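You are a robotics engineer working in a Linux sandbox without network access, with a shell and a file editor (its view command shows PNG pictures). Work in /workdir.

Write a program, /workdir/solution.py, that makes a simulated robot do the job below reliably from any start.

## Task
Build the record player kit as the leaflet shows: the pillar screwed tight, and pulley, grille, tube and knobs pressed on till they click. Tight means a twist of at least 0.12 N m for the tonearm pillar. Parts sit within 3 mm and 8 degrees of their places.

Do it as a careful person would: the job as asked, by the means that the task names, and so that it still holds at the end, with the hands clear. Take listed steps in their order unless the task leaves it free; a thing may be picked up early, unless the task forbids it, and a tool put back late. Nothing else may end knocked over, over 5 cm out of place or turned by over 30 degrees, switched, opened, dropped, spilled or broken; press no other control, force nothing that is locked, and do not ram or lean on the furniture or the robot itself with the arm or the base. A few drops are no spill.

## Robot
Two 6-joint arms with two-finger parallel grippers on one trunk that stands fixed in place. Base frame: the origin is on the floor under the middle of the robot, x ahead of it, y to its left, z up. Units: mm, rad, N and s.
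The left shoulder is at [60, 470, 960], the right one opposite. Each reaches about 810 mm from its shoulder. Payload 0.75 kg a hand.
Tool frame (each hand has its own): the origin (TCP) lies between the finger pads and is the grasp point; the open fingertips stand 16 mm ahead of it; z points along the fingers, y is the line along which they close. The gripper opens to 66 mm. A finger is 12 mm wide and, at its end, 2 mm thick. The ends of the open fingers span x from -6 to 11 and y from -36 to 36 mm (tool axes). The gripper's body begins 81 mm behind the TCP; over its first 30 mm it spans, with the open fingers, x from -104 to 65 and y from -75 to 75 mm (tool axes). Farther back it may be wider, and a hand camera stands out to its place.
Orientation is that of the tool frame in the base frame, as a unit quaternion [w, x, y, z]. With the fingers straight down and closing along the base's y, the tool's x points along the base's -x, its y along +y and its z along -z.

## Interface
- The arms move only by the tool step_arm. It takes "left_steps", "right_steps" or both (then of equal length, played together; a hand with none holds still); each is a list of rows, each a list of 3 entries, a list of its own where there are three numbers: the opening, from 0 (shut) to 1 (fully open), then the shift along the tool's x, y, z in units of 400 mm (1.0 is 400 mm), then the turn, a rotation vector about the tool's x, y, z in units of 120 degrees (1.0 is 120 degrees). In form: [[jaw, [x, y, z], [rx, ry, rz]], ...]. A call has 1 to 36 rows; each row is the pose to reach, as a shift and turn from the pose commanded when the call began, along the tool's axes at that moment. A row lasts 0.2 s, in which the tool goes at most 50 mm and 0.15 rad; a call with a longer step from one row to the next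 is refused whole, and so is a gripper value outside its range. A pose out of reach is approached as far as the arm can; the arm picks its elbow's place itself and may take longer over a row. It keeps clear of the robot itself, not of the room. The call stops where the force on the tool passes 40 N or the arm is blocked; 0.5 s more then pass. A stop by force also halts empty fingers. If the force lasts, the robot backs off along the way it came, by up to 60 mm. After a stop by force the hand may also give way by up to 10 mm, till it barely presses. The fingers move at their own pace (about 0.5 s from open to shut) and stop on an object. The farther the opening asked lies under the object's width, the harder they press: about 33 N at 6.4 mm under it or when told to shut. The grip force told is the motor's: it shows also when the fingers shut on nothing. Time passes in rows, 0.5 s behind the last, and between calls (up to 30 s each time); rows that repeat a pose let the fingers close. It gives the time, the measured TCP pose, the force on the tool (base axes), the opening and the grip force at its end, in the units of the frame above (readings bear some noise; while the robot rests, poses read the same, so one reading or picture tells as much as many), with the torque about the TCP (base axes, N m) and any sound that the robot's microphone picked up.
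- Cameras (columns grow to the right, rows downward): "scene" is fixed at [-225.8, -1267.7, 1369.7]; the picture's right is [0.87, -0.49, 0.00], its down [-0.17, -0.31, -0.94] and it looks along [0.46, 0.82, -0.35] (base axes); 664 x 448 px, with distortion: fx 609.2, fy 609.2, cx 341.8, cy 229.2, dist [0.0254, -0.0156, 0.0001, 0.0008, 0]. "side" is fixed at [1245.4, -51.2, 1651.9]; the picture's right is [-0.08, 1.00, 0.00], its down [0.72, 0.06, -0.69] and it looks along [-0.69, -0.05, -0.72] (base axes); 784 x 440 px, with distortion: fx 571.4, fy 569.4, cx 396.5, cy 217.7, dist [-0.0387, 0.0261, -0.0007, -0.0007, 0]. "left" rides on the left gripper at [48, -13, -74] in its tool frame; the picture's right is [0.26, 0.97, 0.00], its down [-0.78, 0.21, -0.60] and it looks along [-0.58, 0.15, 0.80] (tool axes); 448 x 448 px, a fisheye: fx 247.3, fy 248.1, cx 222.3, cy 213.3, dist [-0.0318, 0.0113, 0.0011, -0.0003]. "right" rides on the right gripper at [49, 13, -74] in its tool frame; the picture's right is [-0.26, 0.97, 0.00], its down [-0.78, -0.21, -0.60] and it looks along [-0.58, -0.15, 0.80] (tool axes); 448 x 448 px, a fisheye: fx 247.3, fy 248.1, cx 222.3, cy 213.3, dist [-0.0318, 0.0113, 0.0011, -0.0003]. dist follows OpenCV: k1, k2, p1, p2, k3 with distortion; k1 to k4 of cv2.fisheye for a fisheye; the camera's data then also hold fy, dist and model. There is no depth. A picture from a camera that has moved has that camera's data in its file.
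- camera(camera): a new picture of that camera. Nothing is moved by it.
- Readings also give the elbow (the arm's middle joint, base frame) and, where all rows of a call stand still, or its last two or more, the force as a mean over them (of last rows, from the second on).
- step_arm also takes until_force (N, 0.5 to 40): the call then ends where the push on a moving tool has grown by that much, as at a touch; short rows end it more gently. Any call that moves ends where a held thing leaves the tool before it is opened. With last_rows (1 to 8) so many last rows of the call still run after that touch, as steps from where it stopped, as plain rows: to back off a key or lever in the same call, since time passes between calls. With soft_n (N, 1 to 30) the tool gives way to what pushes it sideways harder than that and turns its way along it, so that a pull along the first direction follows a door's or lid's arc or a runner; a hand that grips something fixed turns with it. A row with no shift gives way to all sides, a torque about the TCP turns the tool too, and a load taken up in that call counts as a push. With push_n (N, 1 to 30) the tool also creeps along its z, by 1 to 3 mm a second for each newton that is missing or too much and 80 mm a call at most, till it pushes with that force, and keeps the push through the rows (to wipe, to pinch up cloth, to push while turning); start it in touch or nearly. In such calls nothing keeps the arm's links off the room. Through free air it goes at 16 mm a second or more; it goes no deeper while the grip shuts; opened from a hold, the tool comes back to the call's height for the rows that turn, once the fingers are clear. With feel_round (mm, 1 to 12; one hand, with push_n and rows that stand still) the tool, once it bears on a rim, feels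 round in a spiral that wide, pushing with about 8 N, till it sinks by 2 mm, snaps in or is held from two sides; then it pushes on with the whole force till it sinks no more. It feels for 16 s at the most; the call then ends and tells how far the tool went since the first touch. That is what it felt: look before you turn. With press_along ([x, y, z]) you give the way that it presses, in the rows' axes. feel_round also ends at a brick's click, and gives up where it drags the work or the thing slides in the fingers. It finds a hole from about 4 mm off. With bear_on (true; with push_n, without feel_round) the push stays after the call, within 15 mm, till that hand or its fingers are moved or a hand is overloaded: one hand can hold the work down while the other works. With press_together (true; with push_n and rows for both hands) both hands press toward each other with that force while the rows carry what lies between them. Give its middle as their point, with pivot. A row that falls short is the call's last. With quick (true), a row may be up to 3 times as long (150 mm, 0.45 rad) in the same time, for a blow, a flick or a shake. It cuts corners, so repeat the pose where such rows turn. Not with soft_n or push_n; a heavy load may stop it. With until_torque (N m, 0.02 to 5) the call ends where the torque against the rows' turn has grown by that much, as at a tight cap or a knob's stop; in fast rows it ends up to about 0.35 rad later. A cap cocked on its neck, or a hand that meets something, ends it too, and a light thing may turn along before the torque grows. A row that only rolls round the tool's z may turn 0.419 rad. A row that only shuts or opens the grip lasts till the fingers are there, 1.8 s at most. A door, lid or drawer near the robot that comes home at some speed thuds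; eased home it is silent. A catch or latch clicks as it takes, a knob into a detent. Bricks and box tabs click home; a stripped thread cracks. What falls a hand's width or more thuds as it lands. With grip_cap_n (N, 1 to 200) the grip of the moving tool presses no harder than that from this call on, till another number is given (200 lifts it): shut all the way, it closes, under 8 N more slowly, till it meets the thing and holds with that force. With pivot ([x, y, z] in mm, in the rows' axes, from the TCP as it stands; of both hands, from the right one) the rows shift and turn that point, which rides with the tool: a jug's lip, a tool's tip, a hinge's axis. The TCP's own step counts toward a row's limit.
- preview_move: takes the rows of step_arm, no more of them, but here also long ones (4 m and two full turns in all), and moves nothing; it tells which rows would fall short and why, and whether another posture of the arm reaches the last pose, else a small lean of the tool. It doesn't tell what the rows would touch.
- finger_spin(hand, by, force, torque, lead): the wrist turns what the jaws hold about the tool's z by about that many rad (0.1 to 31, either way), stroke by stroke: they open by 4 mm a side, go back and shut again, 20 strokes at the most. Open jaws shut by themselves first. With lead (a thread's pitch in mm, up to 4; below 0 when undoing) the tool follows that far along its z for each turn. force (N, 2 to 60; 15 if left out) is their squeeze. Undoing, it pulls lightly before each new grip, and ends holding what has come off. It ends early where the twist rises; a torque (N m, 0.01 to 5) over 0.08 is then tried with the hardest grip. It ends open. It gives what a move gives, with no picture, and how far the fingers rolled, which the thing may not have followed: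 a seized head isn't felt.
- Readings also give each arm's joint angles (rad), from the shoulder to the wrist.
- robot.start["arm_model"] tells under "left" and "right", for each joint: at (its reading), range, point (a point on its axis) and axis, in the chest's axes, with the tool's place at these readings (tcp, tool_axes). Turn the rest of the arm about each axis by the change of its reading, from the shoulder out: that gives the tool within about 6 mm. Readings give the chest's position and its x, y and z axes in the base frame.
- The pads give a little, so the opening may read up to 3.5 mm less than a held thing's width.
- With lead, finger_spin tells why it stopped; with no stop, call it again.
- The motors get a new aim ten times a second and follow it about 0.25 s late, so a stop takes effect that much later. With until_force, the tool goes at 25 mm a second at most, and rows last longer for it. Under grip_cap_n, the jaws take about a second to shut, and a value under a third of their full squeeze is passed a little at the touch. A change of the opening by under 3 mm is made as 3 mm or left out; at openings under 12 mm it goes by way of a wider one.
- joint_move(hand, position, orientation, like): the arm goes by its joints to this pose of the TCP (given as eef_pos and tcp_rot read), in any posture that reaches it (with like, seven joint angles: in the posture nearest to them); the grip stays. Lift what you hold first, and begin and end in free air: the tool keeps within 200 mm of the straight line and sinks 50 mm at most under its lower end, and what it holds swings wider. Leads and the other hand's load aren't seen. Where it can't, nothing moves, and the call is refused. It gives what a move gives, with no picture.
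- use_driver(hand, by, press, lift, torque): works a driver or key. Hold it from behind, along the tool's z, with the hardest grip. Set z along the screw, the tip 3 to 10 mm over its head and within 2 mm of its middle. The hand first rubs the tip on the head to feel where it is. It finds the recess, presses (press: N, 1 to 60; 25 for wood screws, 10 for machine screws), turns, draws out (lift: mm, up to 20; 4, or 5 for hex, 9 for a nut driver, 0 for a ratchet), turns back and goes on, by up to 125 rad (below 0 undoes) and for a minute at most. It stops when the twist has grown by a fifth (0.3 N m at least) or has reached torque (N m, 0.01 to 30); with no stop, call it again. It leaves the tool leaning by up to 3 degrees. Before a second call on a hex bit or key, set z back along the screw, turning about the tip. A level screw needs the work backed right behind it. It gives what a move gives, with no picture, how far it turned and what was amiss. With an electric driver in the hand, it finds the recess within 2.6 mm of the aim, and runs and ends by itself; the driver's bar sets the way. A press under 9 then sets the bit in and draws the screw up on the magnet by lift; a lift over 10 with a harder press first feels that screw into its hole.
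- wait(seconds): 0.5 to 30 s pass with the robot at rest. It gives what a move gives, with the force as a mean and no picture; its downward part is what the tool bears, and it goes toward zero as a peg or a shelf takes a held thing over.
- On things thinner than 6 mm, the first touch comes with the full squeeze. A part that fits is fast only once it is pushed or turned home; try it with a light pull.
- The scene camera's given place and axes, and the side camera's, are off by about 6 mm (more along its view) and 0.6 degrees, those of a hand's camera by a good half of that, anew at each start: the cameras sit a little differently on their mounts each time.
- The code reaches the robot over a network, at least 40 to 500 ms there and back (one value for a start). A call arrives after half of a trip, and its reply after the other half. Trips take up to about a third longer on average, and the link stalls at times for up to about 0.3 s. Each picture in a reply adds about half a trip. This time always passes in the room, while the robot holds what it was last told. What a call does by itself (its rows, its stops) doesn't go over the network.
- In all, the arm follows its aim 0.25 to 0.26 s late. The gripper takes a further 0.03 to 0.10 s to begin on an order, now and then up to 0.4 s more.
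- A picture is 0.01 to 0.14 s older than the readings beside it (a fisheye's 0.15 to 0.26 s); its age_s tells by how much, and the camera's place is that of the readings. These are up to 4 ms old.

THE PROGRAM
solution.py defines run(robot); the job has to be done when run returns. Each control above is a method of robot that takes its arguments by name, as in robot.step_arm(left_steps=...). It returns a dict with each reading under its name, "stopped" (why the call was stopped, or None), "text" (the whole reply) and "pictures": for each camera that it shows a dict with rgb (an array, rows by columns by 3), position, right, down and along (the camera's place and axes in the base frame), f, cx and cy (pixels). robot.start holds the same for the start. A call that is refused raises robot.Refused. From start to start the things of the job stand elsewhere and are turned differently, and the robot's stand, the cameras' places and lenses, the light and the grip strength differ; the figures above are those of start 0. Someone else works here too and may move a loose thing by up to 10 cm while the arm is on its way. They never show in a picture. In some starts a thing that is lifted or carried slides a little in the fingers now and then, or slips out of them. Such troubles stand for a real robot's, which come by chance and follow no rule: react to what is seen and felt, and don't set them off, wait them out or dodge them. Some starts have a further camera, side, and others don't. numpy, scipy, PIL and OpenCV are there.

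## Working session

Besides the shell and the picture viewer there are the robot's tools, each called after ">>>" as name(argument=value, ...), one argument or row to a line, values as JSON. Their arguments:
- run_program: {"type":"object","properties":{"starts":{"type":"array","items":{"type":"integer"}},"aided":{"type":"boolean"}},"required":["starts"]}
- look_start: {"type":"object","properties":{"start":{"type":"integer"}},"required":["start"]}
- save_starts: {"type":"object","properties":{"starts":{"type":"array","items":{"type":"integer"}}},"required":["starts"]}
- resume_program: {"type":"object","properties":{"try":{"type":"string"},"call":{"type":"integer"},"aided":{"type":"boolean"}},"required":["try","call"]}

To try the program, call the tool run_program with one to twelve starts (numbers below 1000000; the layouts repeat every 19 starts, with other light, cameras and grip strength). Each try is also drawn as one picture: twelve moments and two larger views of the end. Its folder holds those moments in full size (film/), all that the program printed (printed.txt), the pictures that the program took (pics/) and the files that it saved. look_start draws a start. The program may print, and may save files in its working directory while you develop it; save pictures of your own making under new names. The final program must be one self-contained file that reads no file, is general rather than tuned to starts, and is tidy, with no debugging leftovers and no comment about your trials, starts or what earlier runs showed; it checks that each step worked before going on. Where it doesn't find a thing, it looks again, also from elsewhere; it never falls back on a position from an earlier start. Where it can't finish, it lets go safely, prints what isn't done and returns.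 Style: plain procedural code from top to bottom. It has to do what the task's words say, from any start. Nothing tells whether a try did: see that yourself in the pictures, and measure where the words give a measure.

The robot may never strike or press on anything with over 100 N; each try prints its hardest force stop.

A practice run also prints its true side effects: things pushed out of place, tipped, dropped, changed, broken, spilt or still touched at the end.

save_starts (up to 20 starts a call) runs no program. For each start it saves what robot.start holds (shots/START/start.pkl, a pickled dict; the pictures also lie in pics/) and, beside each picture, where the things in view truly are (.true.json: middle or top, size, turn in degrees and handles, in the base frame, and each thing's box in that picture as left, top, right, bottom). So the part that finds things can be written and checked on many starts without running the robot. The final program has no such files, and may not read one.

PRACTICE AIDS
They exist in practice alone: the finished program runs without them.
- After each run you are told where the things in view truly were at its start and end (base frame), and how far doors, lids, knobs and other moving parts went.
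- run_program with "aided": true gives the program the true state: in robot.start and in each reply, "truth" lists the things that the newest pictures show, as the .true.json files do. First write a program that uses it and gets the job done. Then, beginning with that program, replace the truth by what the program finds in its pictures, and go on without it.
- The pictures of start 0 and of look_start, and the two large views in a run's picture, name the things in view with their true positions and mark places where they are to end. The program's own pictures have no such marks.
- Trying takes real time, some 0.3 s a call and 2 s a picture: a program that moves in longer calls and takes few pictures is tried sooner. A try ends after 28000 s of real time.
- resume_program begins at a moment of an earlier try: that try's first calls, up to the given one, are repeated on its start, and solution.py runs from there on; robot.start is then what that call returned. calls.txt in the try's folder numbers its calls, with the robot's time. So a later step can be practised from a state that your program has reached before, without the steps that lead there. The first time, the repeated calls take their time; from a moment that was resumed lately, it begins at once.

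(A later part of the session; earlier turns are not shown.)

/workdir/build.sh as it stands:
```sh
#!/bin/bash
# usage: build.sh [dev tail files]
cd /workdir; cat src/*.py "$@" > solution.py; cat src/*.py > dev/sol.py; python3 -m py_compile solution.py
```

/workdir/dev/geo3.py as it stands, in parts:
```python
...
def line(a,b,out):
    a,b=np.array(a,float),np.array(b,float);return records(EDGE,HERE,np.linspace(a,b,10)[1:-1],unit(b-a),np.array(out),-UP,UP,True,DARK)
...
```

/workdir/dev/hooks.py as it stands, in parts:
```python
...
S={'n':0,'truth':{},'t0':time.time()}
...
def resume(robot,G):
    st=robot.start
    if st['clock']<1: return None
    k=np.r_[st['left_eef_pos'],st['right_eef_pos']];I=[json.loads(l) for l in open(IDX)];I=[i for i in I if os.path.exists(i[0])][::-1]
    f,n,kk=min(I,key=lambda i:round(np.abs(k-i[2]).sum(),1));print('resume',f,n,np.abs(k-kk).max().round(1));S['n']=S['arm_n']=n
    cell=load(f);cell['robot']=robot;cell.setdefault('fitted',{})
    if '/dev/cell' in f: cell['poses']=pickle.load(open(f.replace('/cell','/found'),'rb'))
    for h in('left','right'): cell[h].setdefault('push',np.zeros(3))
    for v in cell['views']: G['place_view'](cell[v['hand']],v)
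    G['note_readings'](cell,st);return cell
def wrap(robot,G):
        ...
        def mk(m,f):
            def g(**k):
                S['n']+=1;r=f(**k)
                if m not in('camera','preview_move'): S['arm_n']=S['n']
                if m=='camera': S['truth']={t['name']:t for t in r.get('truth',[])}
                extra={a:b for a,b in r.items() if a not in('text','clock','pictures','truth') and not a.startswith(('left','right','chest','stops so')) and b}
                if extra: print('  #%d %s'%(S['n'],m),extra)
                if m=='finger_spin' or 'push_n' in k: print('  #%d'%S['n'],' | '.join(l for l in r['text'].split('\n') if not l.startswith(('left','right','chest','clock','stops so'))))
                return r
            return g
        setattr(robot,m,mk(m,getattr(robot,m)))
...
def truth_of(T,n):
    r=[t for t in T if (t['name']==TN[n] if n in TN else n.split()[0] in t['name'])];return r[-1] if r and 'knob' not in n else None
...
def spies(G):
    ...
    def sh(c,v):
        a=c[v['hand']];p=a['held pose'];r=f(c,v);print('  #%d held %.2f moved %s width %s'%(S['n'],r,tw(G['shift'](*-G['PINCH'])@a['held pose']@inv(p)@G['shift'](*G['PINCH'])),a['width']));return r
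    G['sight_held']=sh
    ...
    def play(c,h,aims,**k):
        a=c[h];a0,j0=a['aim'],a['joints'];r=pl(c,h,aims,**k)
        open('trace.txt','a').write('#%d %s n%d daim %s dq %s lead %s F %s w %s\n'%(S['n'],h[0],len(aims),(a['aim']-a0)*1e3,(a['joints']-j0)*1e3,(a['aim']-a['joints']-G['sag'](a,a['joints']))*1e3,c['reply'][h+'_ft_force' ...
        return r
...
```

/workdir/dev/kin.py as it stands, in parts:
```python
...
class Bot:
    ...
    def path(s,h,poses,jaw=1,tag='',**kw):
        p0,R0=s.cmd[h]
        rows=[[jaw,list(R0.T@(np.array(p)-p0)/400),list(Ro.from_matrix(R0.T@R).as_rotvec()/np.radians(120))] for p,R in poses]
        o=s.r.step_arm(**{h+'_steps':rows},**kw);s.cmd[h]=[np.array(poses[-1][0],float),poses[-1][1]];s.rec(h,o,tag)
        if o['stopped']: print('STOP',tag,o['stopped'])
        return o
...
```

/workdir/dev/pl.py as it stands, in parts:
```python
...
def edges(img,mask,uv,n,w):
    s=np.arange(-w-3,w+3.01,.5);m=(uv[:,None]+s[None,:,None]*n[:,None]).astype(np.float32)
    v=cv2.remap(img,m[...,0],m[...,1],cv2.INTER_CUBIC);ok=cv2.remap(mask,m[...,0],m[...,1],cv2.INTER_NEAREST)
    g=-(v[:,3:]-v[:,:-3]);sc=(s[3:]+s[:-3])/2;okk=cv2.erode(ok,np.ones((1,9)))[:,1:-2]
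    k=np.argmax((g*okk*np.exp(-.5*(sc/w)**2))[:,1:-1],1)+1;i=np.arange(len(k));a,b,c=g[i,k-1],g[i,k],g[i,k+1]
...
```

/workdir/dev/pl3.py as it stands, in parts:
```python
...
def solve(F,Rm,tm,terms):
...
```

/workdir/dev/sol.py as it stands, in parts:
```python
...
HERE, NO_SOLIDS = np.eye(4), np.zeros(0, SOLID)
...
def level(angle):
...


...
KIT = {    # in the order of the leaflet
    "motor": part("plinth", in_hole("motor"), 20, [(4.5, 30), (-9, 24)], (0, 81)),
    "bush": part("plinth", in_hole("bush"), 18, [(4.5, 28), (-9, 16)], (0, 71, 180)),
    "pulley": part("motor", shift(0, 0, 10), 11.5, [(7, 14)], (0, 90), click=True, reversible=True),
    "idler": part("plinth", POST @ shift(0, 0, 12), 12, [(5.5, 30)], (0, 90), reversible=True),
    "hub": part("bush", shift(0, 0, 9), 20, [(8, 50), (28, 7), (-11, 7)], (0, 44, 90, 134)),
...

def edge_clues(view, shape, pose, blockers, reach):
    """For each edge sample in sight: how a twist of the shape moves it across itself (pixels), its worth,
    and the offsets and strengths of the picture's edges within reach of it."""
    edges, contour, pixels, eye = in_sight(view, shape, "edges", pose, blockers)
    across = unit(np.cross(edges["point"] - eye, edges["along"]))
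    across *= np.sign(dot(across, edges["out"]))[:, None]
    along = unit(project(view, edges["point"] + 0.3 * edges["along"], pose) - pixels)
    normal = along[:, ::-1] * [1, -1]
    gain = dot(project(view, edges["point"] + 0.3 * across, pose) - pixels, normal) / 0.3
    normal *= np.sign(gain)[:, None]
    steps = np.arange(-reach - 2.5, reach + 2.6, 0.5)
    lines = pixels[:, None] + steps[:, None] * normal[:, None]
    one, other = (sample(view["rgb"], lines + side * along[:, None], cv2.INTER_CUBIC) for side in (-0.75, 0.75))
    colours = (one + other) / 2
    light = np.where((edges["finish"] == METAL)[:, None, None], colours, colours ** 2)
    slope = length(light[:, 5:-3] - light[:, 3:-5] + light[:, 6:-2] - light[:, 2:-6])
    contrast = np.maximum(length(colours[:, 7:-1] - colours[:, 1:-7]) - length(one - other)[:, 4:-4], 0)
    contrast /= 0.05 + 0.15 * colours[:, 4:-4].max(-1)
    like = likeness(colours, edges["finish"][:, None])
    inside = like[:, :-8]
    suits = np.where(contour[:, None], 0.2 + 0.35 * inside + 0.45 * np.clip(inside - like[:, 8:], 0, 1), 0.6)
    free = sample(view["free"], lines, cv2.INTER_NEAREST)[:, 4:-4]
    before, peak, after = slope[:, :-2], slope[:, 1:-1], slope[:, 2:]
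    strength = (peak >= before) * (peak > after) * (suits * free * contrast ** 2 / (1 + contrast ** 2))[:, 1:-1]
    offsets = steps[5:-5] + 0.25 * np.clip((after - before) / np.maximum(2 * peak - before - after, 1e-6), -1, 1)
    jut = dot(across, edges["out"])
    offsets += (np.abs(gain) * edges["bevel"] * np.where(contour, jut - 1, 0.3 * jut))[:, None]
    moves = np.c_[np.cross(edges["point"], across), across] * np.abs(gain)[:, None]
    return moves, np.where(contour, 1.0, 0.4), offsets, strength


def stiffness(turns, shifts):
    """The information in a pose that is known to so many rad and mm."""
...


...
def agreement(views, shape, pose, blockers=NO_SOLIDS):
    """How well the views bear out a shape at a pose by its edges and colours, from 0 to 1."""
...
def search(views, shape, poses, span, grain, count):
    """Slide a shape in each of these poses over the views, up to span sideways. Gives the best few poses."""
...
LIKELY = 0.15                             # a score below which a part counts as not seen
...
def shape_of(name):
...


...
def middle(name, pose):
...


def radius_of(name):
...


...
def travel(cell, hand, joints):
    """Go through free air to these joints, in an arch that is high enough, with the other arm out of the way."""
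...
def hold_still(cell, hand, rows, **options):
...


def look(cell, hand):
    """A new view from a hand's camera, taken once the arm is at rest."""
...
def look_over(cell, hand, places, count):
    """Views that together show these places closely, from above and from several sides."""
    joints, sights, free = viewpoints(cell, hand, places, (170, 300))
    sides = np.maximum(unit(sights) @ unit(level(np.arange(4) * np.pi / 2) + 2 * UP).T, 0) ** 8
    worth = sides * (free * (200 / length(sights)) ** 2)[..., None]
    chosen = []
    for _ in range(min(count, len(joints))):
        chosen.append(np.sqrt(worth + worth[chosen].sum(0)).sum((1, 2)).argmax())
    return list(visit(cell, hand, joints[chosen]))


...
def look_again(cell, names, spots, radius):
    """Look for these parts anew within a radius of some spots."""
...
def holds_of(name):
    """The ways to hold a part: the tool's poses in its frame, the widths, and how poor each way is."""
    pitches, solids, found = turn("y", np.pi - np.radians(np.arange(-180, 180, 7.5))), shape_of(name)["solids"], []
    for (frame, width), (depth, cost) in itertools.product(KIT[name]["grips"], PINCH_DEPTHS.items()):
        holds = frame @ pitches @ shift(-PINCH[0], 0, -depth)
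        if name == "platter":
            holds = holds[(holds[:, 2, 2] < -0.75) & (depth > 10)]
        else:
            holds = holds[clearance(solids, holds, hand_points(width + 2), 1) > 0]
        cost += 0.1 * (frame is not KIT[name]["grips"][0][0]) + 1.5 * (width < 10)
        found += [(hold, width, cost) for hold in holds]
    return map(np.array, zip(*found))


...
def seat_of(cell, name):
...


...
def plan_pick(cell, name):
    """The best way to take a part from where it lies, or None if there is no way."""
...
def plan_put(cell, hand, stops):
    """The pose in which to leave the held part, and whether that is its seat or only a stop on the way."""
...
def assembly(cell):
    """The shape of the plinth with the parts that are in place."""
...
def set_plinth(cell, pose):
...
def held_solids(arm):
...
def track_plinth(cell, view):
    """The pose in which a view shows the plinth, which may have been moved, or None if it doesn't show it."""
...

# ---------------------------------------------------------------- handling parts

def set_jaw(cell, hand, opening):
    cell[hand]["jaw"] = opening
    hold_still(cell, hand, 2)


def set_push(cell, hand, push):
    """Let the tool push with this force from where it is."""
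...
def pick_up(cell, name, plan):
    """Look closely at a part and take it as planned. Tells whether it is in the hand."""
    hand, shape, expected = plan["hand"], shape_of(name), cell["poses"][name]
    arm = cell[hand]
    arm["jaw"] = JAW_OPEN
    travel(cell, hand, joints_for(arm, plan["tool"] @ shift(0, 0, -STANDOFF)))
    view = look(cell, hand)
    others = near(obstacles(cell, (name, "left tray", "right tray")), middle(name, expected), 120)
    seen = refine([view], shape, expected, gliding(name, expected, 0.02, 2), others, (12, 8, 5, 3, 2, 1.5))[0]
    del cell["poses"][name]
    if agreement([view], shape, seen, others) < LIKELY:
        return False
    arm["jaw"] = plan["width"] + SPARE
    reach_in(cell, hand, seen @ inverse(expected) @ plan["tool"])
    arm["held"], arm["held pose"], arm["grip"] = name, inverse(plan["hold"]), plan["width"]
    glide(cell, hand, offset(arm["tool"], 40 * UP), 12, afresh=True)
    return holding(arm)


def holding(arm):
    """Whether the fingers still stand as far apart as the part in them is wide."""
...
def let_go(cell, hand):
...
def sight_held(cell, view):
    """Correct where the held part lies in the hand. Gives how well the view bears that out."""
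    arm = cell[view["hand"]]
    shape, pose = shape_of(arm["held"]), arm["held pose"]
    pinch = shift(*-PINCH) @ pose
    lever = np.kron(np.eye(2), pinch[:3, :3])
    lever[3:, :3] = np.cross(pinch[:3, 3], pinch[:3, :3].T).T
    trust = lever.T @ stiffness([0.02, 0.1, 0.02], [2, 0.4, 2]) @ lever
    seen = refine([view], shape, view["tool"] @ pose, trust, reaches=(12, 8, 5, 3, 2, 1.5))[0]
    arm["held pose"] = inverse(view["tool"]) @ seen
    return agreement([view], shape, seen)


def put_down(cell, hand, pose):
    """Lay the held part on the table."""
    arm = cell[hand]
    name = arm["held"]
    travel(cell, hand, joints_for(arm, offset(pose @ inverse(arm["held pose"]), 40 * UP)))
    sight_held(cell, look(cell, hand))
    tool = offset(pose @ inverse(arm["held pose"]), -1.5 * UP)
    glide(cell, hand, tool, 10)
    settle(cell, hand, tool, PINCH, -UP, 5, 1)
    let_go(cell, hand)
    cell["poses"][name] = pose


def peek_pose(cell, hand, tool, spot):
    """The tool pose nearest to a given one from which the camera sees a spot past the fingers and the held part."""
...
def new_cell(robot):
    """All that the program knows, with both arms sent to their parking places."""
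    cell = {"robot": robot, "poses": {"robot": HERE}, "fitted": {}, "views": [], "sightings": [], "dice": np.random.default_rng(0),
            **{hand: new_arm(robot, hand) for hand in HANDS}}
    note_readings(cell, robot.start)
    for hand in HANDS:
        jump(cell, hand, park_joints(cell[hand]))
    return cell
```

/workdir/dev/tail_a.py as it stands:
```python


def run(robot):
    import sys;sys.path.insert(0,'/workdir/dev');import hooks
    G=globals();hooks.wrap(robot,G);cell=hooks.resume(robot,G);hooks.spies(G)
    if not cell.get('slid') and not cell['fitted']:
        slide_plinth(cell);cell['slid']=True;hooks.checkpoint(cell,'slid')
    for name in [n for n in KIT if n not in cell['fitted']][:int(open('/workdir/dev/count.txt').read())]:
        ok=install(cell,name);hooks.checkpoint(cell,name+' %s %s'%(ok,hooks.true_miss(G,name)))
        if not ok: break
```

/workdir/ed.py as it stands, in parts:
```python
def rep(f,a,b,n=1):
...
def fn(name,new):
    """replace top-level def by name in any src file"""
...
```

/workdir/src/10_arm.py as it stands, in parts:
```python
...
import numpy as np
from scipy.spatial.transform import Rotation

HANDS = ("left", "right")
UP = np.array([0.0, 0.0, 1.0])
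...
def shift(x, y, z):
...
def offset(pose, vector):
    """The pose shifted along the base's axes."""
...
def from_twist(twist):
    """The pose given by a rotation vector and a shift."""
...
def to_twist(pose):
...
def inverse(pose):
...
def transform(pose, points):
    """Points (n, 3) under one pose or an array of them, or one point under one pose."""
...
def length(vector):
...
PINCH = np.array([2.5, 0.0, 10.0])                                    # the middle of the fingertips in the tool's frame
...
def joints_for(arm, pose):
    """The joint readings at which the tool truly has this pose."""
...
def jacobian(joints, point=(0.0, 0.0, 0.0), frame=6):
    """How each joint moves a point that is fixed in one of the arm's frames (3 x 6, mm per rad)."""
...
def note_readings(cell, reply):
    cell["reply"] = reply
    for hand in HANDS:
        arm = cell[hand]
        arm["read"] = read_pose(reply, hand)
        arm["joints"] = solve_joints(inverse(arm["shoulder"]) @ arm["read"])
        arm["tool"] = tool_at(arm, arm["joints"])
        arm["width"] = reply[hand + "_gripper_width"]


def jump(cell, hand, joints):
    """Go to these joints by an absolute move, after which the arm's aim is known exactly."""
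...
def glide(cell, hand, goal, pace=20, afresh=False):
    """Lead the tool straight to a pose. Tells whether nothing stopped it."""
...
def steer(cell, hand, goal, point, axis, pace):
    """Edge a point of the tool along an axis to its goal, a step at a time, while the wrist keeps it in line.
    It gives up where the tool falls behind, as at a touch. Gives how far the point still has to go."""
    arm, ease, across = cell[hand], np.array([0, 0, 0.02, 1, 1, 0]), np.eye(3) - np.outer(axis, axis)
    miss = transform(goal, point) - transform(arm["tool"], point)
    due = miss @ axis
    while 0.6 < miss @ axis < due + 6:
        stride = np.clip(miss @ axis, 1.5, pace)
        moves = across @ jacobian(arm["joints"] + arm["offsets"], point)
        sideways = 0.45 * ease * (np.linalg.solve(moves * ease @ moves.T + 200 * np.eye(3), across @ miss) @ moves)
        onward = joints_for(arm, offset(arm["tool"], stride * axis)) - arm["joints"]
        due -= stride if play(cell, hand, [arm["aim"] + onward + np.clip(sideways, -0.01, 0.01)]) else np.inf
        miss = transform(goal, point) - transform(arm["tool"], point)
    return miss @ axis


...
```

View /workdir/v/a.png

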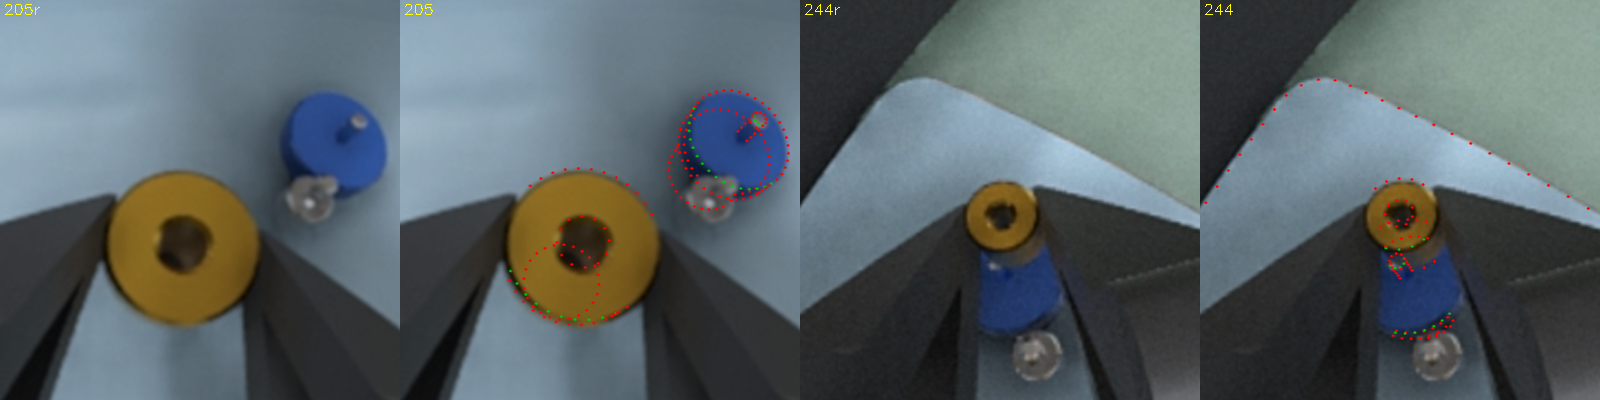

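```bash
cd /workdir && cat > /tmp/e1.py <<'EOF'
import sys;sys.path.insert(0,'/workdir')
from ed import *
rep('30','''def edge_clues(view, shape, pose, blockers, reach):
    """For each edge sample in sight: how a twist of the shape moves it across itself (pixels), its worth,
    and the offsets and strengths of the picture's edges within reach of it."""''','''def edge_clues(view, shape, pose, blockers, reach, swell=0.0):
    """For each edge sample in sight: how a twist or a swelling of the shape moves it across itself (pixels),
    its worth, and the offsets and strengths of the picture's edges within reach of it."""''')
rep('30','''    lines = pixels[:, None] + steps[:, None] * normal[:, None]''','''    lines = pixels[:, None] + (steps + swell * np.abs(gain)[:, None])[..., None] * normal[:, None]''')
rep('30','''np.c_[np.cross(edges["point"], across), across] * np.abs''','''np.c_[np.cross(edges["point"], across), across, np.ones(len(edges))] * np.abs''')
fn('refine','''
def refine(views, shape, pose, trust, blockers=NO_SOLIDS, reaches=(5, 3, 2, 1.5), slack=0.001):
    """Draw a shape onto the edges in the views, which may show it fatter or leaner by some slack.
    Gives its pose and the information that they hold on it."""
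    start, swell, trust = pose, 0.0, block_diag(trust, slack ** -2)
    for reach in reaches:
        moves, worth, offsets, strength = map(np.concatenate, zip(*[edge_clues(view, shape, pose, blockers, reach, swell) for view in views]))
        rows, change, strayed = np.arange(len(moves)), np.zeros(7), np.r_[to_twist(inverse(start) @ pose), swell]
        for spread in reach * np.array([0.7, 0.6, 0.5, 0.4, 0.35]):
            pull = strength / (1 + ((offsets - (moves @ change)[:, None]) / spread) ** 2) ** 1.5
            best = pull.argmax(1)
            weighted = moves.T * (worth * pull[rows, best] / spread ** 2)
            information = weighted @ moves
            change = np.linalg.solve(information + trust, weighted @ offsets[rows, best] - trust @ strayed)
        pose, swell = pose @ from_twist(change), swell + change[6]
    return pose, information[:6, :6]
''')
rep('10','from scipy.spatial.transform import Rotation','from scipy.linalg import block_diag\nfrom scipy.spatial.transform import Rotation')
rep('10','''    cell["reply"] = reply
''','''    cell["reply"] = reply
    cell["clicks"] += any(sound in str(reply.get("heard")) for sound in ("snap", "click"))
''')
rep('10','while 0.6 < miss @ axis < due + 6:','while 0.6 < miss @ axis < due + 3.5 + pace / 2:')
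rep('90','"fitted": {}, ','"fitted": {}, "clicks": 0, ')
rep('60','''        holds = frame @ pitches @ shift(-PINCH[0], 0, -depth)''','''        holds = frame @ pitches @ shift(-0.5 if name == "pillar" else -PINCH[0], 0, -depth)''')
rep('70','''others, (12, 8, 5, 3, 2, 1.5))[0]''','''others, CLOSE_UP, CHAMFER)[0]''')
rep('70','''trust, reaches=(12, 8, 5, 3, 2, 1.5))[0]''','''trust, NO_SOLIDS, CLOSE_UP, CHAMFER)[0]''')
rep('70','''# ---------------------------------------------------------------- handling parts
''','''# ---------------------------------------------------------------- handling parts

CLOSE_UP = (12, 8, 5, 3, 2)    # how far from their expected places the edges of a near part are sought, in pixels
CHAMFER = 0.6                  # how far off the outline of a near part may seem for the light on its chamfers

''')
rep('70','''    tool = offset(pose @ inverse(arm["held pose"]), -1.5 * UP)
    glide(cell, hand, tool, 10)
    settle(cell, hand, tool, PINCH, -UP, 5, 1)
''','''    tool = pose @ inverse(arm["held pose"])
    glide(cell, hand, offset(tool, 20 * UP), 14, afresh=True)
    steer(cell, hand, offset(tool, -4 * UP), PINCH, -UP, 3.5)
''')
fn('install','')
fn('put_in','''
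# ---------------------------------------------------------------- fitting parts

def lead_in(cell, hand, goal, axis, feel):
    """Edge the held part toward its goal, feeling round for the way in if told to. Gives how far it stays short."""
    arm = cell[hand]
    depth, point, tool = KIT[arm["held"]]["depth"], arm["held pose"][:3, 3], goal @ inverse(arm["held pose"])
    short = depth - 5 + steer(cell, hand, offset(tool, (5 - depth) * axis), point, axis, 1.8)
    print("entry", transform(arm["tool"], point) - goal[:3, 3] + depth * axis, cell["reply"][hand + "_ft_force"])
    if short > depth - 4.3 and feel:
        hold_still(cell, hand, 2, push_n=4, feel_round=4, press_along=(axis @ arm["read"][:3, :3]).tolist())
        jump(cell, hand, arm["joints"])
        short = (goal[:3, 3] - transform(arm["tool"], point)) @ axis
        print("felt", transform(arm["tool"], point) - goal[:3, 3] + depth * axis, cell["reply"][hand + "_ft_force"])
        if short < depth - 4.3:
            glide(cell, hand, offset(arm["tool"], axis), afresh=True)
    if short < depth - 4.3:
        steer(cell, hand, offset(arm["tool"], (short + 3) * axis), point, axis, 3.5)
    print("left", transform(arm["tool"], point) - goal[:3, 3], cell["reply"][hand + "_ft_force"])
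    return (goal[:3, 3] - transform(arm["tool"], point)) @ axis


def push_home(cell, hand, axis, forces):
    """Push harder and harder, till a click is heard or the tool gives way by more than a part could."""
    arm, clicks = cell[hand], cell["clicks"]
    start = transform(arm["tool"], PINCH)
    for force in forces:
        went = set_push(cell, hand, force * axis)
        print("pressed", force, transform(arm["tool"], PINCH) - start, cell["reply"][hand + "_ft_force"], cell["reply"][hand + "_torque"])
        if not went or cell["clicks"] > clicks or length(transform(arm["tool"], PINCH) - start) > 12:
            break
    set_push(cell, hand, 0 * UP)


def screw_tight(cell, hand):
    """Screw the held part in. Tells whether it came tight."""
    for _ in range(4):
        note_readings(cell, cell["robot"].finger_spin(hand=hand, by=31, force=15, torque=0.2, lead=1))
        if cell["reply"]["stopped"]:
            break
    cell[hand]["jaw"] = cell[hand]["width"]
    jump(cell, hand, cell[hand]["joints"])


def put_in(cell, hand, pose):
    """Lead the held part into its seat, pecking round it if need be, and let go. Tells whether it went in."""
    arm = cell[hand]
    name = arm["held"]
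    kit, place, axis = KIT[name], inverse(cell["poses"]["plinth"]) @ pose, -seat_of(cell, name)[:3, 2]
    hover = offset(pose @ inverse(arm["held pose"]), -(kit["depth"] + 35) * axis)
    travel(cell, hand, joints_for(arm, peek_pose(cell, hand, hover, pose[:3, 3])))
    view = look(cell, hand)
    sight_held(cell, view)
    plinth = track_plinth(cell, view)
    plinth, axis = cell["poses"]["plinth"] if plinth is None else plinth, -seat_of(cell, name)[:3, 2]
    for peck in range(8):
        for gap in (26, 11):
            glide(cell, hand, offset(plinth @ place @ inverse(arm["held pose"]), -(kit["depth"] + gap) * axis), 14, afresh=True)
        if not holding(arm):
            return False
        view = look(cell, hand)
        sight_held(cell, view)
        seen = refine([view], assembly(cell), plinth, stiffness(0.002, 0.4), held_solids(arm), (3, 2, 1.5))[0]
        print("seat moved", (seen @ place - plinth @ place)[:3, 3])
        clicks = cell["clicks"]
        if lead_in(cell, hand, seen @ place @ shift(*0.9 * np.sqrt(peck) * level(2.4 * peck)), axis, peck % 2) < kit["depth"] - 4.3:
            break
    else:
        return False
    if kit["click"] and cell["clicks"] == clicks:
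        push_home(cell, hand, axis, (10, 18, 26))
    if name == "pillar":
        screw_tight(cell, hand)
    cell["fast"][name] = cell["clicks"] > clicks or not kit["click"]
    look(cell, hand)
    let_go(cell, hand)
    cell["poses"][name] = cell["poses"]["plinth"] @ place
    return True


def nearest_hand(cell, place):
    return min(HANDS, key=lambda hand: length(place - cell[hand]["shoulder"][:3, 3]))


def inspect(cell, hand, name):
    """Look at a part on its seat from several sides and note its pose, or forget it if the part isn't there."""
    shape, poses, views = shape_of(name), cell["poses"], []
    place, outward = inverse(poses["plinth"]) @ poses[name], (inverse(poses["plinth"]) @ seat_of(cell, name))[:3, 2]
    for view in look_over(cell, hand, middle(name, poses[name]) + radius_of(name) * level(np.arange(6.0)), 3):
        plinth = track_plinth(cell, view)
        if plinth is not None:
            views.append(dict(view, pose=inverse(plinth) @ view["pose"]))
    del poses[name]
    others = assembly(cell)["solids"]
    fits = [refine(views, shape, offset(place, proud * outward), stiffness(0.04, 2), others, slack=0.3)[0]
            for proud in np.arange(0, KIT[name]["depth"] + 3, 4) if views]
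    scores = [agreement(views, shape, fit, others) for fit in fits]
    print("inspect", len(views), np.round(scores, 2).tolist(), to_twist(fits[np.argmax(scores)] @ inverse(place))[:3] * 57.3, middle(name, fits[np.argmax(scores)]) - middle(name, place))
    if max(scores, default=0) > LIKELY:
        poses[name] = poses["plinth"] @ fits[np.argmax(scores)]


def seat_error(cell, name):
    """How far a part lies beside its seat and stands out of it, and how much it leans."""
    pose = inverse(seat_of(cell, name)) @ cell["poses"][name]
    miss = middle(name, pose) - middle(name, HERE)
    return length(miss[:2]), miss[2], np.arccos(min(abs(pose[2, 2]) if KIT[name]["reversible"] else pose[2, 2], 1))


def install(cell, name):
    poses = cell["poses"]
    last = poses.get(name, poses["plinth"])[:3, 3]
    for _ in range(5):
        if name not in poses:
            look_again(cell, [name], last[None], 130)
            continue
        last = poses[name][:3, 3]
        plan = plan_pick(cell, name)
        hand = plan["hand"]
        if not pick_up(cell, name, plan):
            if cell[hand]["held"]:
                let_go(cell, hand)
            continue
        pose, final = plan_put(cell, hand, plan["stops"])
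        if not final:
            put_down(cell, hand, pose)
        elif put_in(cell, hand, pose):
            place = inverse(poses["plinth"]) @ (seat_of(cell, name) if KIT[name]["round"] else poses[name])
            inspect(cell, hand, name)
            cell["fitted"][name] = place
            set_plinth(cell, poses["plinth"])
            return True
        else:
            return False
    return False
''')
rep('90','"clicks": 0, ','"clicks": 0, "fast": {}, ')
rep('50','''        chosen.append(np.sqrt(worth + worth[chosen].sum(0)).sum((1, 2)).argmax())''','''        way = length(joints[:, None] - np.vstack([cell[hand]["joints"], joints[chosen]])).min(1)
        gain = (np.sqrt(worth + worth[chosen].sum(0)) - np.sqrt(worth[chosen].sum(0))).sum((1, 2))
        chosen.append((gain / (10 + way)).argmax())''')
rep('/workdir/dev/hooks.py',"cell.setdefault('fitted',{})","cell.setdefault('fitted',{});cell.setdefault('clicks',0);cell.setdefault('fast',{n:True for n in cell['fitted']})")
rep('/workdir/dev/hooks.py',"""moved %s width %s'%(S['n'],r,tw(G['shift'](*-G['PINCH'])@a['held pose']@inv(p)@G['shift'](*G['PINCH'])),a['width']))""","""moved %s w %s tilt %.0f/%s'%(S['n'],r,tw(G['shift'](*-G['PINCH'])@a['held pose']@inv(p)@G['shift'](*G['PINCH']))[[1,3,5]],a['width'],np.degrees(np.arccos(min(1,(a['tool']@a['held pose'])[2,2]))),(truth_of(S['truth'].values(),a['held']) or {}).get('tilt')))""")
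EOF
python3 /tmp/e1.py && ./build.sh dev/tail_a.py && echo 6 > dev/count.txt
```

```text
(no output)
```

>>> resume_program(
  try="012_start0",
  call=186,
  aided=true,
)

```text
start 0: the program crashed; ended at 598 s after 285 calls; force stops 0; side effects: none; picture: runs/020_start0/film.png
truly, at the start (base frame, mm): player plinth middle [550.0, 70.0, 772.0], turned -90.0 degrees; brass bearing bush middle [514.0, 237.0, 752.0], turned -27.0 degrees; small motor middle [444.0, 231.0, 755.0], turned -3.0 degrees; rubber idler wheel middle [511.0, -314.0, 751.0], turned -91.0 degrees; drive hub middle [447.0, 339.0, 770.0], turned 48.0 degrees; turntable platter middle [600.0, 380.0, 765.0], turned 0.0 degrees; singles adapter middle [440.0, -333.0, 751.0], turned -90.0 degrees; forked arm rest middle [590.0, -210.0, 782.0], turned -90.0 degrees; tonearm middle [547.0, -145.0, 764.0], turned -90.0 degrees; counterweight middle [519.0, -92.0, 749.0], turned -11.0 degrees; pickup cartridge middle [569.0, -262.0, 758.0], turned -180.0 degrees; small speaker middle [724.0, -314.0, 755.0], turned 152.0 degrees; motor pulley middle [623.0, -220.0, 753.0], turned 31.0 degrees; tonearm pillar middle [690.0, -222.0, 757.0], turned 114.0 degrees; speaker grille middle [590.0, -333.0, 753.0], turned -90.0 degrees; amplifier tube middle [681.0, -156.0, 756.0], turned 51.0 degrees
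truly, at the end (base frame, mm): player plinth middle [294.0, 42.0, 772.0], turned -91.0 degrees; brass bearing bush middle [295.0, 97.0, 786.0], turned -164.0 degrees; small motor middle [260.0, 148.0, 781.0], turned -72.0 degrees; rubber idler wheel middle [278.0, 135.0, 798.0], turned 78.0 degrees; drive hub middle [295.0, 97.0, 809.0], turned -80.0 degrees; turntable platter middle [296.0, 97.0, 821.0], turned -152.0 degrees; singles adapter middle [440.0, -333.0, 751.0], turned -90.0 degrees; forked arm rest middle [590.0, -210.0, 782.0], turned -90.0 degrees; tonearm middle [547.0, -145.0, 764.0], turned -90.0 degrees; counterweight middle [518.0, -94.0, 749.0], turned -10.0 degrees; pickup cartridge middle [569.0, -262.0, 758.0], turned -180.0 degrees; small speaker middle [724.0, -314.0, 755.0], turned 152.0 degrees; motor pulley middle [260.0, 148.0, 798.0], turned 23.0 degrees; tonearm pillar middle [690.0, -222.0, 757.0], turned 111.0 degrees; speaker grille middle [590.0, -333.0, 753.0], turned -90.0 degrees; amplifier tube middle [681.0, -156.0, 757.0], turned 51.0 degrees
 held from two sides; the commanded pose is now the measured one', 'the left tool went since the first touch': [0.2, 0.1, -7.8], 'stopped in row 2 (left hand)': 'it sank and bears again, or is held from two sides; the commanded pose is now the measured one'}
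  #412 the left tool went since the first touch: [0.2, 0.1, -7.8] | stopped in row 2 (left hand): it sank and bears again, or is held from two sides; the commanded pose is now the measured one
felt [-0.9  0.3 -9.4] [-2.2, 2.9, -1.5]
left [-0.2 -0.6  9.8] [1.0, -1.4, 10.4]
inspect 3 [0.37, 0.38, 0.39, 0.39, 0.38, 0.36] [ 1.4 -1.1 -0.1] [-0.8 -1.1 10.2]
== hub True TRUE [-57.  -1.  30.] tilt 2: call 428, clock 543, cpu 7, real 313
  #429 plan_pick platter left w43 pitch 0 cost 0.6+0.0
  #439 reach_in miss [-0.2  1.5  2.1] width 43.9
  #443 held 0.52 moved [0.3 0.6 3.1] w 43.9 tilt 1/1
  #447 held 0.62 moved [-0.2  0.3  0. ] w 43.9 tilt 0/0
seat moved [ 0.1 -0.1 -0.1]
entry [ 0.3  0.2 -4.8] [-0.6, -0.3, -2.6]
left [ 0.9 -0.9 11. ] [-1.6, 2.9, 7.9]
Traceback (most recent call last):
  File "solution.py", line 1689, in run
    ok=install(cell,name);hooks.checkpoint(cell,name+' %s %s'%(ok,hooks.true_miss(G,name)))
  File "solution.py", line 1662, in install
    inspect(cell, hand, name)
    ~~~~~~~^^^^^^^^^^^^^^^^^^
  File "solution.py", line 1631, in inspect
    print("inspect", len(views), np.round(scores, 2).tolist(), to_twist(fits[np.argmax(scores)] @ inverse(place))[:3] * 57.3, middle(name, fits[np.argmax(scores)]) - middle(name, place))
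                                                                             ~~~~~~~~~^^^^^^^^
ValueError: attempt to get argmax of an empty sequence
```

```bash
cd /workdir && cut -c1-170 runs/020_start0/printed.txt | head -75 | grep -v "step_arm {'stopped': 'stopped in row 2"
```

```text
resume /workdir/runs/012_start0/ck186.pkl 186 0.3
  #186 plan_pick bush left w28 pitch 45 cost 0.3+0.6
  #197 reach_in miss [0.  0.9 1.8] width 26.6
  #201 held 0.41 moved [ 0.2 -0.5  0.6] w 26.6 tilt 0/1
  #205 held 0.51 moved [ 9.  -0.9  0.1] w 26.6 tilt 9/1
seat moved [ 0.3 -0.1  0.1]
entry [-0.2  0.1 -3.3] [-2.9, 3.2, 10.5]
left [-0.2  0.1 14.7] [-2.9, 3.2, 10.5]
  #221 held 0.49 moved [ 1.4 -0.2  0.4] w 26.6 tilt 1/9
seat moved [ 0.4 -0.1  0.1]
entry [ 0.  -0.4 -3.1] [-1.2, 1.4, 2.8]
  #233 the left tool went since the first touch: [-3.4, 1.1, -6.2] | stopped in row 2 (left hand): it sank and bears again, or is held from two sides; the commanded pose 
felt [-3.7  1.  -9.4] [1.3, -1.7, -2.2]
left [-3.7  0.9  8.5] [-3.1, 5.3, 9.8]
inspect 3 [0.69, 0.73, 0.76, 0.77, 0.77, 0.75] [-0.7  0.2 -0. ] [-1.5 -4.1 11.1]
== bush True TRUE [-56.  -2.   8.] tilt 10: call 249, clock 336, cpu 2, real 88
  #250 plan_pick pulley right w14 pitch 45 cost 0.9+0.9
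  #258 reach_in miss [  5.6   0.1 -18.8] width 0.0
  #259 pick_up FAILED
  #271 look_again [('pulley', True)]
  #271 plan_pick pulley right w14 pitch 30 cost 0.4+0.6
  #283 reach_in miss [-0.3 -1.9  0. ] width 12.4
  #288 held 0.50 moved [ 2.1 -0.3  1.7] w 12.4 tilt 2/0
  #292 held 0.47 moved [ 2.2 -0.3  0.6] w 12.4 tilt 3/2
seat moved [-0.3 -0.1  0.1]
entry [ 0.7  0.  -4.7] [1.1, 0.0, 1.8]
left [ 0.5  1.  -2.1] [0.2, 3.7, 5.3]
pressed 10 [ 0.4  0.1 -0. ] [-3.0, -7.8, 6.1] [0.1, -0.1, 0.0]
pressed 18 [ 0.4 -0.1 -0.4] [-1.9, -5.1, 13.5] [0.17, -0.19, 0.01]
pressed 26 [ 0.4 -0.1 -0.5] [-2.8, -3.4, 14.9] [0.22, -0.19, 0.04]
inspect 3 [0.61, 0.55, 0.5, 0.41] [-0.1  0.1 -0. ] [-0.1  0.9 -0.5]
== pulley True TRUE [-105.4  -35.8   18. ] tilt 0: call 329, clock 427, cpu 4, real 184
  #330 plan_pick idler right w30 pitch 22 cost 0.2+0.2
  #340 reach_in miss [0.2 0.1 0.7] width 28.9
  #344 held 0.60 moved [ 0.3 -0.6  0.3] w 28.9 tilt 1/1
  #348 held 0.43 moved [ 1.2 -0.2  0.3] w 28.9 tilt 2/1
seat moved [-0.1 -0.2 -0.1]
entry [-0.3  0.6 -4.4] [2.1, 0.4, 11.9]
left [-0.2  0.8 -2.1] [-0.7, -4.9, 12.0]
inspect 3 [0.67, 0.64, 0.58, 0.5] [0.2 0.8 0. ] [-0.7  0.3 -0. ]
== idler True TRUE [-92.7 -17.6  18. ] tilt 0: call 380, clock 481, cpu 6, real 246
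  #381 plan_pick hub left w50 pitch 22 cost 0.2+0.2
  #392 reach_in miss [-1.8  0.1  0.8] width 48.4
  #396 held 0.40 moved [ 1.1  2.1 -1.1] w 48.4 tilt 1/0
  #400 held 0.46 moved [-0.2  0.  -0.3] w 48.4 tilt 1/1
seat moved [0.6 0.1 0.2]
entry [ 0.1 -0.7 12.7] [-0.1, 0.5, 8.7]
left [ 0.1 -0.7 32.7] [-0.1, 0.5, 8.7]
  #407 held 0.44 moved [ 0.4 -0.   0.4] w 48.4 tilt 0/1
seat moved [0.1 0.  0.3]
entry [-0.  -0.5 10.7] [-0.7, 1.0, 7.3]
  #412 the left tool went since the first touch: [0.2, 0.1, -7.8] | stopped in row 2 (left hand): it sank and bears again, or is held from two sides; the commanded pose i
felt [-0.9  0.3 -9.4] [-2.2, 2.9, -1.5]
left [-0.2 -0.6  9.8] [1.0, -1.4, 10.4]
inspect 3 [0.37, 0.38, 0.39, 0.39, 0.38, 0.36] [ 1.4 -1.1 -0.1] [-0.8 -1.1 10.2]
== hub True TRUE [-57.  -1.  30.] tilt 2: call 428, clock 543, cpu 7, real 313
  #429 plan_pick platter left w43 pitch 0 cost 0.6+0.0
  #439 reach_in miss [-0.2  1.5  2.1] width 43.9
  #443 held 0.52 moved [0.3 0.6 3.1] w 43.9 tilt 1/1
  #447 held 0.62 moved [-0.2  0.3  0. ] w 43.9 tilt 0/0
seat moved [ 0.1 -0.1 -0.1]
entry [ 0.3  0.2 -4.8] [-0.6, -0.3, -2.6]
left [ 0.9 -0.9 11. ] [-1.6, 2.9, 7.9]
Traceback (most recent call last):
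  File "solution.py", line 1689, in run
    ok=install(cell,name);hooks.checkpoint(cell,name+' %s %s'%(ok,hooks.true_miss(G,name)))
  File "solution.py", line 1662, in install
    inspect(cell, hand, name)
    ~~~~~~~^^^^^^^^^^^^^^^^^^
```

```bash
cd /workdir && grep -E "^#(25[1-8]|34[5-9]|35[0-9]|20[6-9]|21[0-7]) " runs/020_start0/trace.txt | sed 's/  */ /g; s/\[ /[/g' | cut -c1-160
```

```text
#206 l n1 daim [-0. 3.2 0. 2.8 -5.1 1.3] dq [0.6 4.5 0.9 1.1 -4.7 2.9] lead [4.1 16.3 5. 5.6 -4.3 0.1] F [0.2, -0.4, 1.6] w 26.6
#207 l n1 daim [-0. 3.2 -0.1 1.9 -5.2 1.3] dq [0.6 5.8 -0.9 6.4 -3.4 -0.3] lead [3.6 13.7 5.9 1.1 -6.1 1.7] F [-1.9, 2.1, -0.3] w 26.6
#208 l n1 daim [-0. 3.2 -0.1 -1.3 -5.1 1.3] dq [-1.2 4.5 0.4 2.9 -2.7 0.4] lead [4.8 12.4 5.3 -3.2 -8.5 2.6] F [-4.5, 3.9, 1.3] w 26.6
#209 l n1 daim [-0. 3.3 -0.2 -1.1 -6.5 1.2] dq [1.2 5.6 2.3 -8.9 -5.9 -1.2] lead [3.5 10.1 2.7 4.6 -9.2 5. ] F [-4.8, 5.7, 1.7] w 26.6
#210 l n1 daim [-0. 3.3 -0.4 2. -7.3 1.2] dq [-0.7 7.1 -7.8 4.4 -1.9 1.1] lead [4.2 6.3 10.1 2.1 -14.6 5.1] F [-5.5, 7.0, 0.9] w 26.6
#211 l n1 daim [-0. 3.3 -0.3 0.5 -4.3 1.2] dq [0.1 0.9 -2.5 -0.6 -4.4 0.4] lead [4.2 8.8 12.2 3.2 -14.4 5.9] F [-3.4, 4.0, 2.6] w 26.6
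#212 l n1 daim [-0. 3.3 -0.2 0.5 -1.1 1.2] dq [0. 0. 0. 0. 0. 0.] lead [4.2 12.2 12. 3.8 -15.5 7.1] F [-2.8, 3.1, 3.6] w 26.6
#213 l n1 daim [-0. 3.3 -0.2 0.5 -1.1 1.2] dq [0.6 -0.2 1. -1.4 -0.9 1.4] lead [3.6 15.7 10.7 5.7 -15.7 6.9] F [-2.9, 3.2, 4.6] w 26.6
#214 l n1 daim [-0. 3.3 -0.2 0.6 -1.1 1.2] dq [-1. 1.8 -3.3 2.2 2.7 2.2] lead [4.6 17.3 13.7 4.1 -19.5 5.9] F [-2.8, 4.0, 7.2] w 26.6
#215 l n1 daim [-0. 3.3 -0.2 0.5 -1.1 1.2] dq [0.6 -1.3 2.6 -1. -2. 1.5] lead [3.9 21.9 10.9 5.6 -18.6 5.7] F [-2.5, 3.9, 8.1] w 26.6
#216 l n1 daim [-0. 3.3 -0.3 0.4 -1.3 1.2] dq [0.1 0.3 3.1 0.1 -1.3 3.4] lead [3.8 25. 7.4 5.8 -18.6 3.5] F [-0.1, -0.1, 7.8] w 26.6
#217 l n1 daim [-0. 3.4 -0.3 0.5 -3. 1.2] dq [0.5 -1.4 3.2 -1. -2.5 1.6] lead [3.2 29.7 3.9 7.3 -19.1 3.1] F [-2.9, 3.2, 10.5] w 26.6
#251 l n14 daim [1179.3 -736.4 587.7 -3.1 89. 37.4] dq [1172.5 -749.7 589.6 -7.1 80.7 32.3] lead [4.3 -10.5 10.8 0.6 5.7 -0.8] F [5.6, -0.3, 0.6] w 65.5
#252 r n16 daim [308. 1175.7 -902.3 910. -298.9 1380.4] dq [299.3 1180.6 -911.1 901.8 -286.4 1374.6] lead [1.6 4. 17.3 1. -11.5 -3.8] F [-7.6, -2.1, 2.7] w 66.0
#253 r n1 daim [0. 0. 0. 0. 0. 0.] dq [-0.9 -0.1 2.7 4.6 -6. -2.4] lead [2.5 4. 14.6 -3.6 -5.5 -1.4] F [-8.3, -1.7, 2.6] w 66.0
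#255 r n4 daim [37.1 -48.7 122.8 73.4 -157.7 24. ] dq [36.1 -18.4 101.9 62.9 -156.4 31.7] lead [3.5 -26.7 35.2 7.4 -6.8 -9.1] F [8.4, 0.4, -3.8] w 22.5
#256 r n1 daim [6. 12.4 -11.7 -2.9 3.1 3.4] dq [6.1 -1.1 0.2 -0.6 -1.3 6.3] lead [3.4 -13.2 23.3 5.1 -2.3 -12.1] F [3.1, -0.1, -2.1] w 22.5
#257 r n1 daim [6. 12.4 -11.7 -8.4 -1.7 3.4] dq [6. 0.4 -4.1 -9.1 1.6 3. ] lead [3.4 -1.1 15.7 5.8 -5.7 -11.7] F [-6.6, -1.7, 1.5] w 22.5
#258 r n2 daim [0. 0. 0. 0. 0. 0.] dq [-0.1 -0.4 1.8 4.8 -0.4 -2.4] lead [3.5 -0.7 13.8 1. -5.2 -9.3] F [-4.5, -0.9, 1.4] w 0.0
#345 r n5 daim [5.3 253.7 -470.8 -35.6 211. 86.3] dq [0.8 251.6 -463.1 -30.4 207.1 83.9] lead [5.4 20.6 -14.6 -3. 5.9 5.3] F [-5.2, -11.7, -0.8] w 28.9
#346 r n4 daim [0. 9.7 48.9 8.8 -44.4 -23.8] dq [1.3 10. 31.4 6. -41.2 -14.6] lead [4.1 20.3 2.9 -0.2 2.7 -3.9] F [-0.4, 0.9, 2.0] w 28.9
#347 r n1 daim [0. 0. 0. 0. 0. 0.] dq [0.3 -0.5 2.4 0.5 -1.7 -2.2] lead [3.8 20.8 0.5 -0.7 4.4 -1.7] F [0.1, -0.3, 2.0] w 28.9
#349 r n1 daim [0. 1.5 3.2 -1.6 -2.3 -1.6] dq [-0. -0.5 6.6 0.3 -5.9 -0.5] lead [3.8 22.8 -2.9 -2.7 8. -2.8] F [1.5, 0.8, 1.9] w 28.9
#350 r n1 daim [0. 1.5 3. -1.4 -2.6 -1.6] dq [0.3 -0.9 9.5 -1.1 -8.1 -2.4] lead [3.5 25.2 -9.3 -2.9 13.5 -2. ] F [1.2, 1.5, 2.2] w 28.9
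#351 r n1 daim [0. 1.6 2.8 -0.8 -3.2 -1.5] dq [-0.4 2.7 -2. 0.3 2. -3. ] lead [3.8 24.1 -4.5 -4. 8.3 -0.5] F [1.2, 1.4, 2.2] w 28.9
#352 r n1 daim [0. 1.6 2.8 -0.5 -3.9 -1.5] dq [-0.1 -0.5 8.6 1. -7.6 -3.1] lead [3.9 26.2 -10.3 -5.4 12. 1.1] F [1.2, 1.5, 2.0] w 28.9
#353 r n1 daim [0. 1.7 2.6 -0.3 -4.4 -1.5] dq [-0.1 1. 11.5 -0.6 -5.8 -3.2] lead [4. 26.9 -19.3 -5.1 13.4 2.8] F [-3.9, -6.0, 1.4] w 28.9
#354 r n1 daim [0. 1.9 2.3 0.9 -7.7 -1.5] dq [-0.2 9.2 -6.5 -0. 5.7 -0.7] lead [4.2 19.6 -10.5 -4.3 -0.1 2. ] F [-4.9, -10.3, 1.0] w 28.9
#355 r n1 daim [0. 1.9 2.1 1.1 -9.8 -1.4] dq [0.1 -0.2 3.6 -1.6 -9.2 -1.8] lead [4.1 21.7 -12.1 -1.6 -0.6 2.3] F [-5.3, -10.6, 1.5] w 28.9
#356 r n1 daim [0. 1.9 2. 1.8 -7.3 -1.4] dq [1.1 7.9 -11.4 -0.2 -2.7 -0.4] lead [3. 15.8 1.4 0.4 -5.2 1.4] F [1.2, 1.1, 5.9] w 28.9
#357 r n1 daim [0. 1.6 1.8 -0.2 -2.8 -1.2] dq [0.1 0.7 -1.4 -0.1 0.6 0.3] lead [2.9 16.7 4.6 0.3 -8.6 -0.2] F [2.0, 1.0, 6.5] w 28.9
#358 r n1 daim [0. 1.6 1.8 -0.3 -2.6 -1.2] dq [0.1 0.7 -1.5 -0.1 0.6 0.3] lead [2.8 17.6 7.9 0.1 -11.8 -1.7] F [2.6, 0.9, 7.9] w 28.9
#359 r n1 daim [0. 1.6 1.8 -0.4 -2.4 -1.2] dq [0.2 -0.3 0.9 0. -0.6 -0.1] lead [2.7 19.5 8.9 -0.3 -13.7 -2.8] F [2.4, 0.6, 10.1] w 28.9
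```

```bash
cd /workdir && cat > /tmp/e2.py <<'EOF'
import sys;sys.path.insert(0,'/workdir')
from ed import *
fn('steer','''
def steer(cell, hand, goal, point, axis, pace, force=3.0):
    """Edge a point of the tool along an axis to its goal, a step at a time, while the wrist keeps it in line.
    It gives up where the tool bears down with some force or falls behind. Gives how far the point still has to go."""
    arm, ease, across = cell[hand], np.array([0, 0, 0.02, 1, 1, 0]), np.eye(3) - np.outer(axis, axis)
    miss = transform(goal, point) - transform(arm["tool"], point)
    due, loads = miss @ axis, [arm["load"]]
    while 0.6 < miss @ axis < due + 20 and arm["load"] < max(np.median(loads), arm["idle"]) + force:
        stride = np.clip(miss @ axis, 1.5, pace)
        moves = across @ jacobian(arm["joints"] + arm["offsets"], point)
        sideways = 0.45 * ease * (np.linalg.solve(moves * ease @ moves.T + 200 * np.eye(3), across @ miss) @ moves)
        onward = joints_for(arm, offset(arm["tool"], stride * axis)) - arm["joints"]
        due -= stride if play(cell, hand, [arm["aim"] + onward + np.clip(sideways, -0.01, 0.01)]) else np.inf
        miss = transform(goal, point) - transform(arm["tool"], point)
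        loads.append(arm["load"])
    return miss @ axis
''')
rep('10','''        arm["width"] = reply[hand + "_gripper_width"]''','''        arm["width"], arm["load"] = reply[hand + "_gripper_width"], reply[hand + "_ft_force"][2]''')
rep('/workdir/dev/hooks.py',"""        return r
    G['play']=play""","""        R=c['reply'];open('raw.txt','a').write(json.dumps([S['n'],h,a['held'],list(a['aim']),list(a['joints']),R[h+'_joint angles'],R[h+'_ft_force'],R[h+'_torque'],list(a['push'])])+'\\n')
        return r
    G['play']=play""")
EOF
python3 /tmp/e2.py; cat > /tmp/f.py <<'EOF'
import re,glob,numpy as np
for f in sorted(glob.glob('/workdir/runs/*/trace.txt')):
    for h in 'lr':
        Z=[float(re.search(r'F \[(.*?)\]',l).group(1).split(',')[2]) for l in open(f) if l.split()[1]==h and int(l.split()[2][1:])>3]
        if len(Z)>5: print(f.split('/')[-2],h,len(Z),np.percentile(Z,[0,5,25,50,75,95,100]).round(1))
EOF
python3 /tmp/f.py
```

```text
018_start0 l 19 [-7.5 -5.2 -2.8  0.9  1.2  2.4  2.9]
018_start0 r 15 [-3.8 -3.2 -0.7  1.   1.6  1.7  1.8]
019_start0 l 19 [-8.6 -4.6 -1.8  0.9  1.4  1.8  2. ]
019_start0 r 14 [-3.5 -3.4 -1.2  0.8  1.3  1.6  1.7]
020_start0 l 29 [-8.4 -5.5 -2.2  0.3  1.3  2.1  2.4]
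020_start0 r 24 [-3.8 -3.6 -2.1  0.   1.   2.3  2.7]
```

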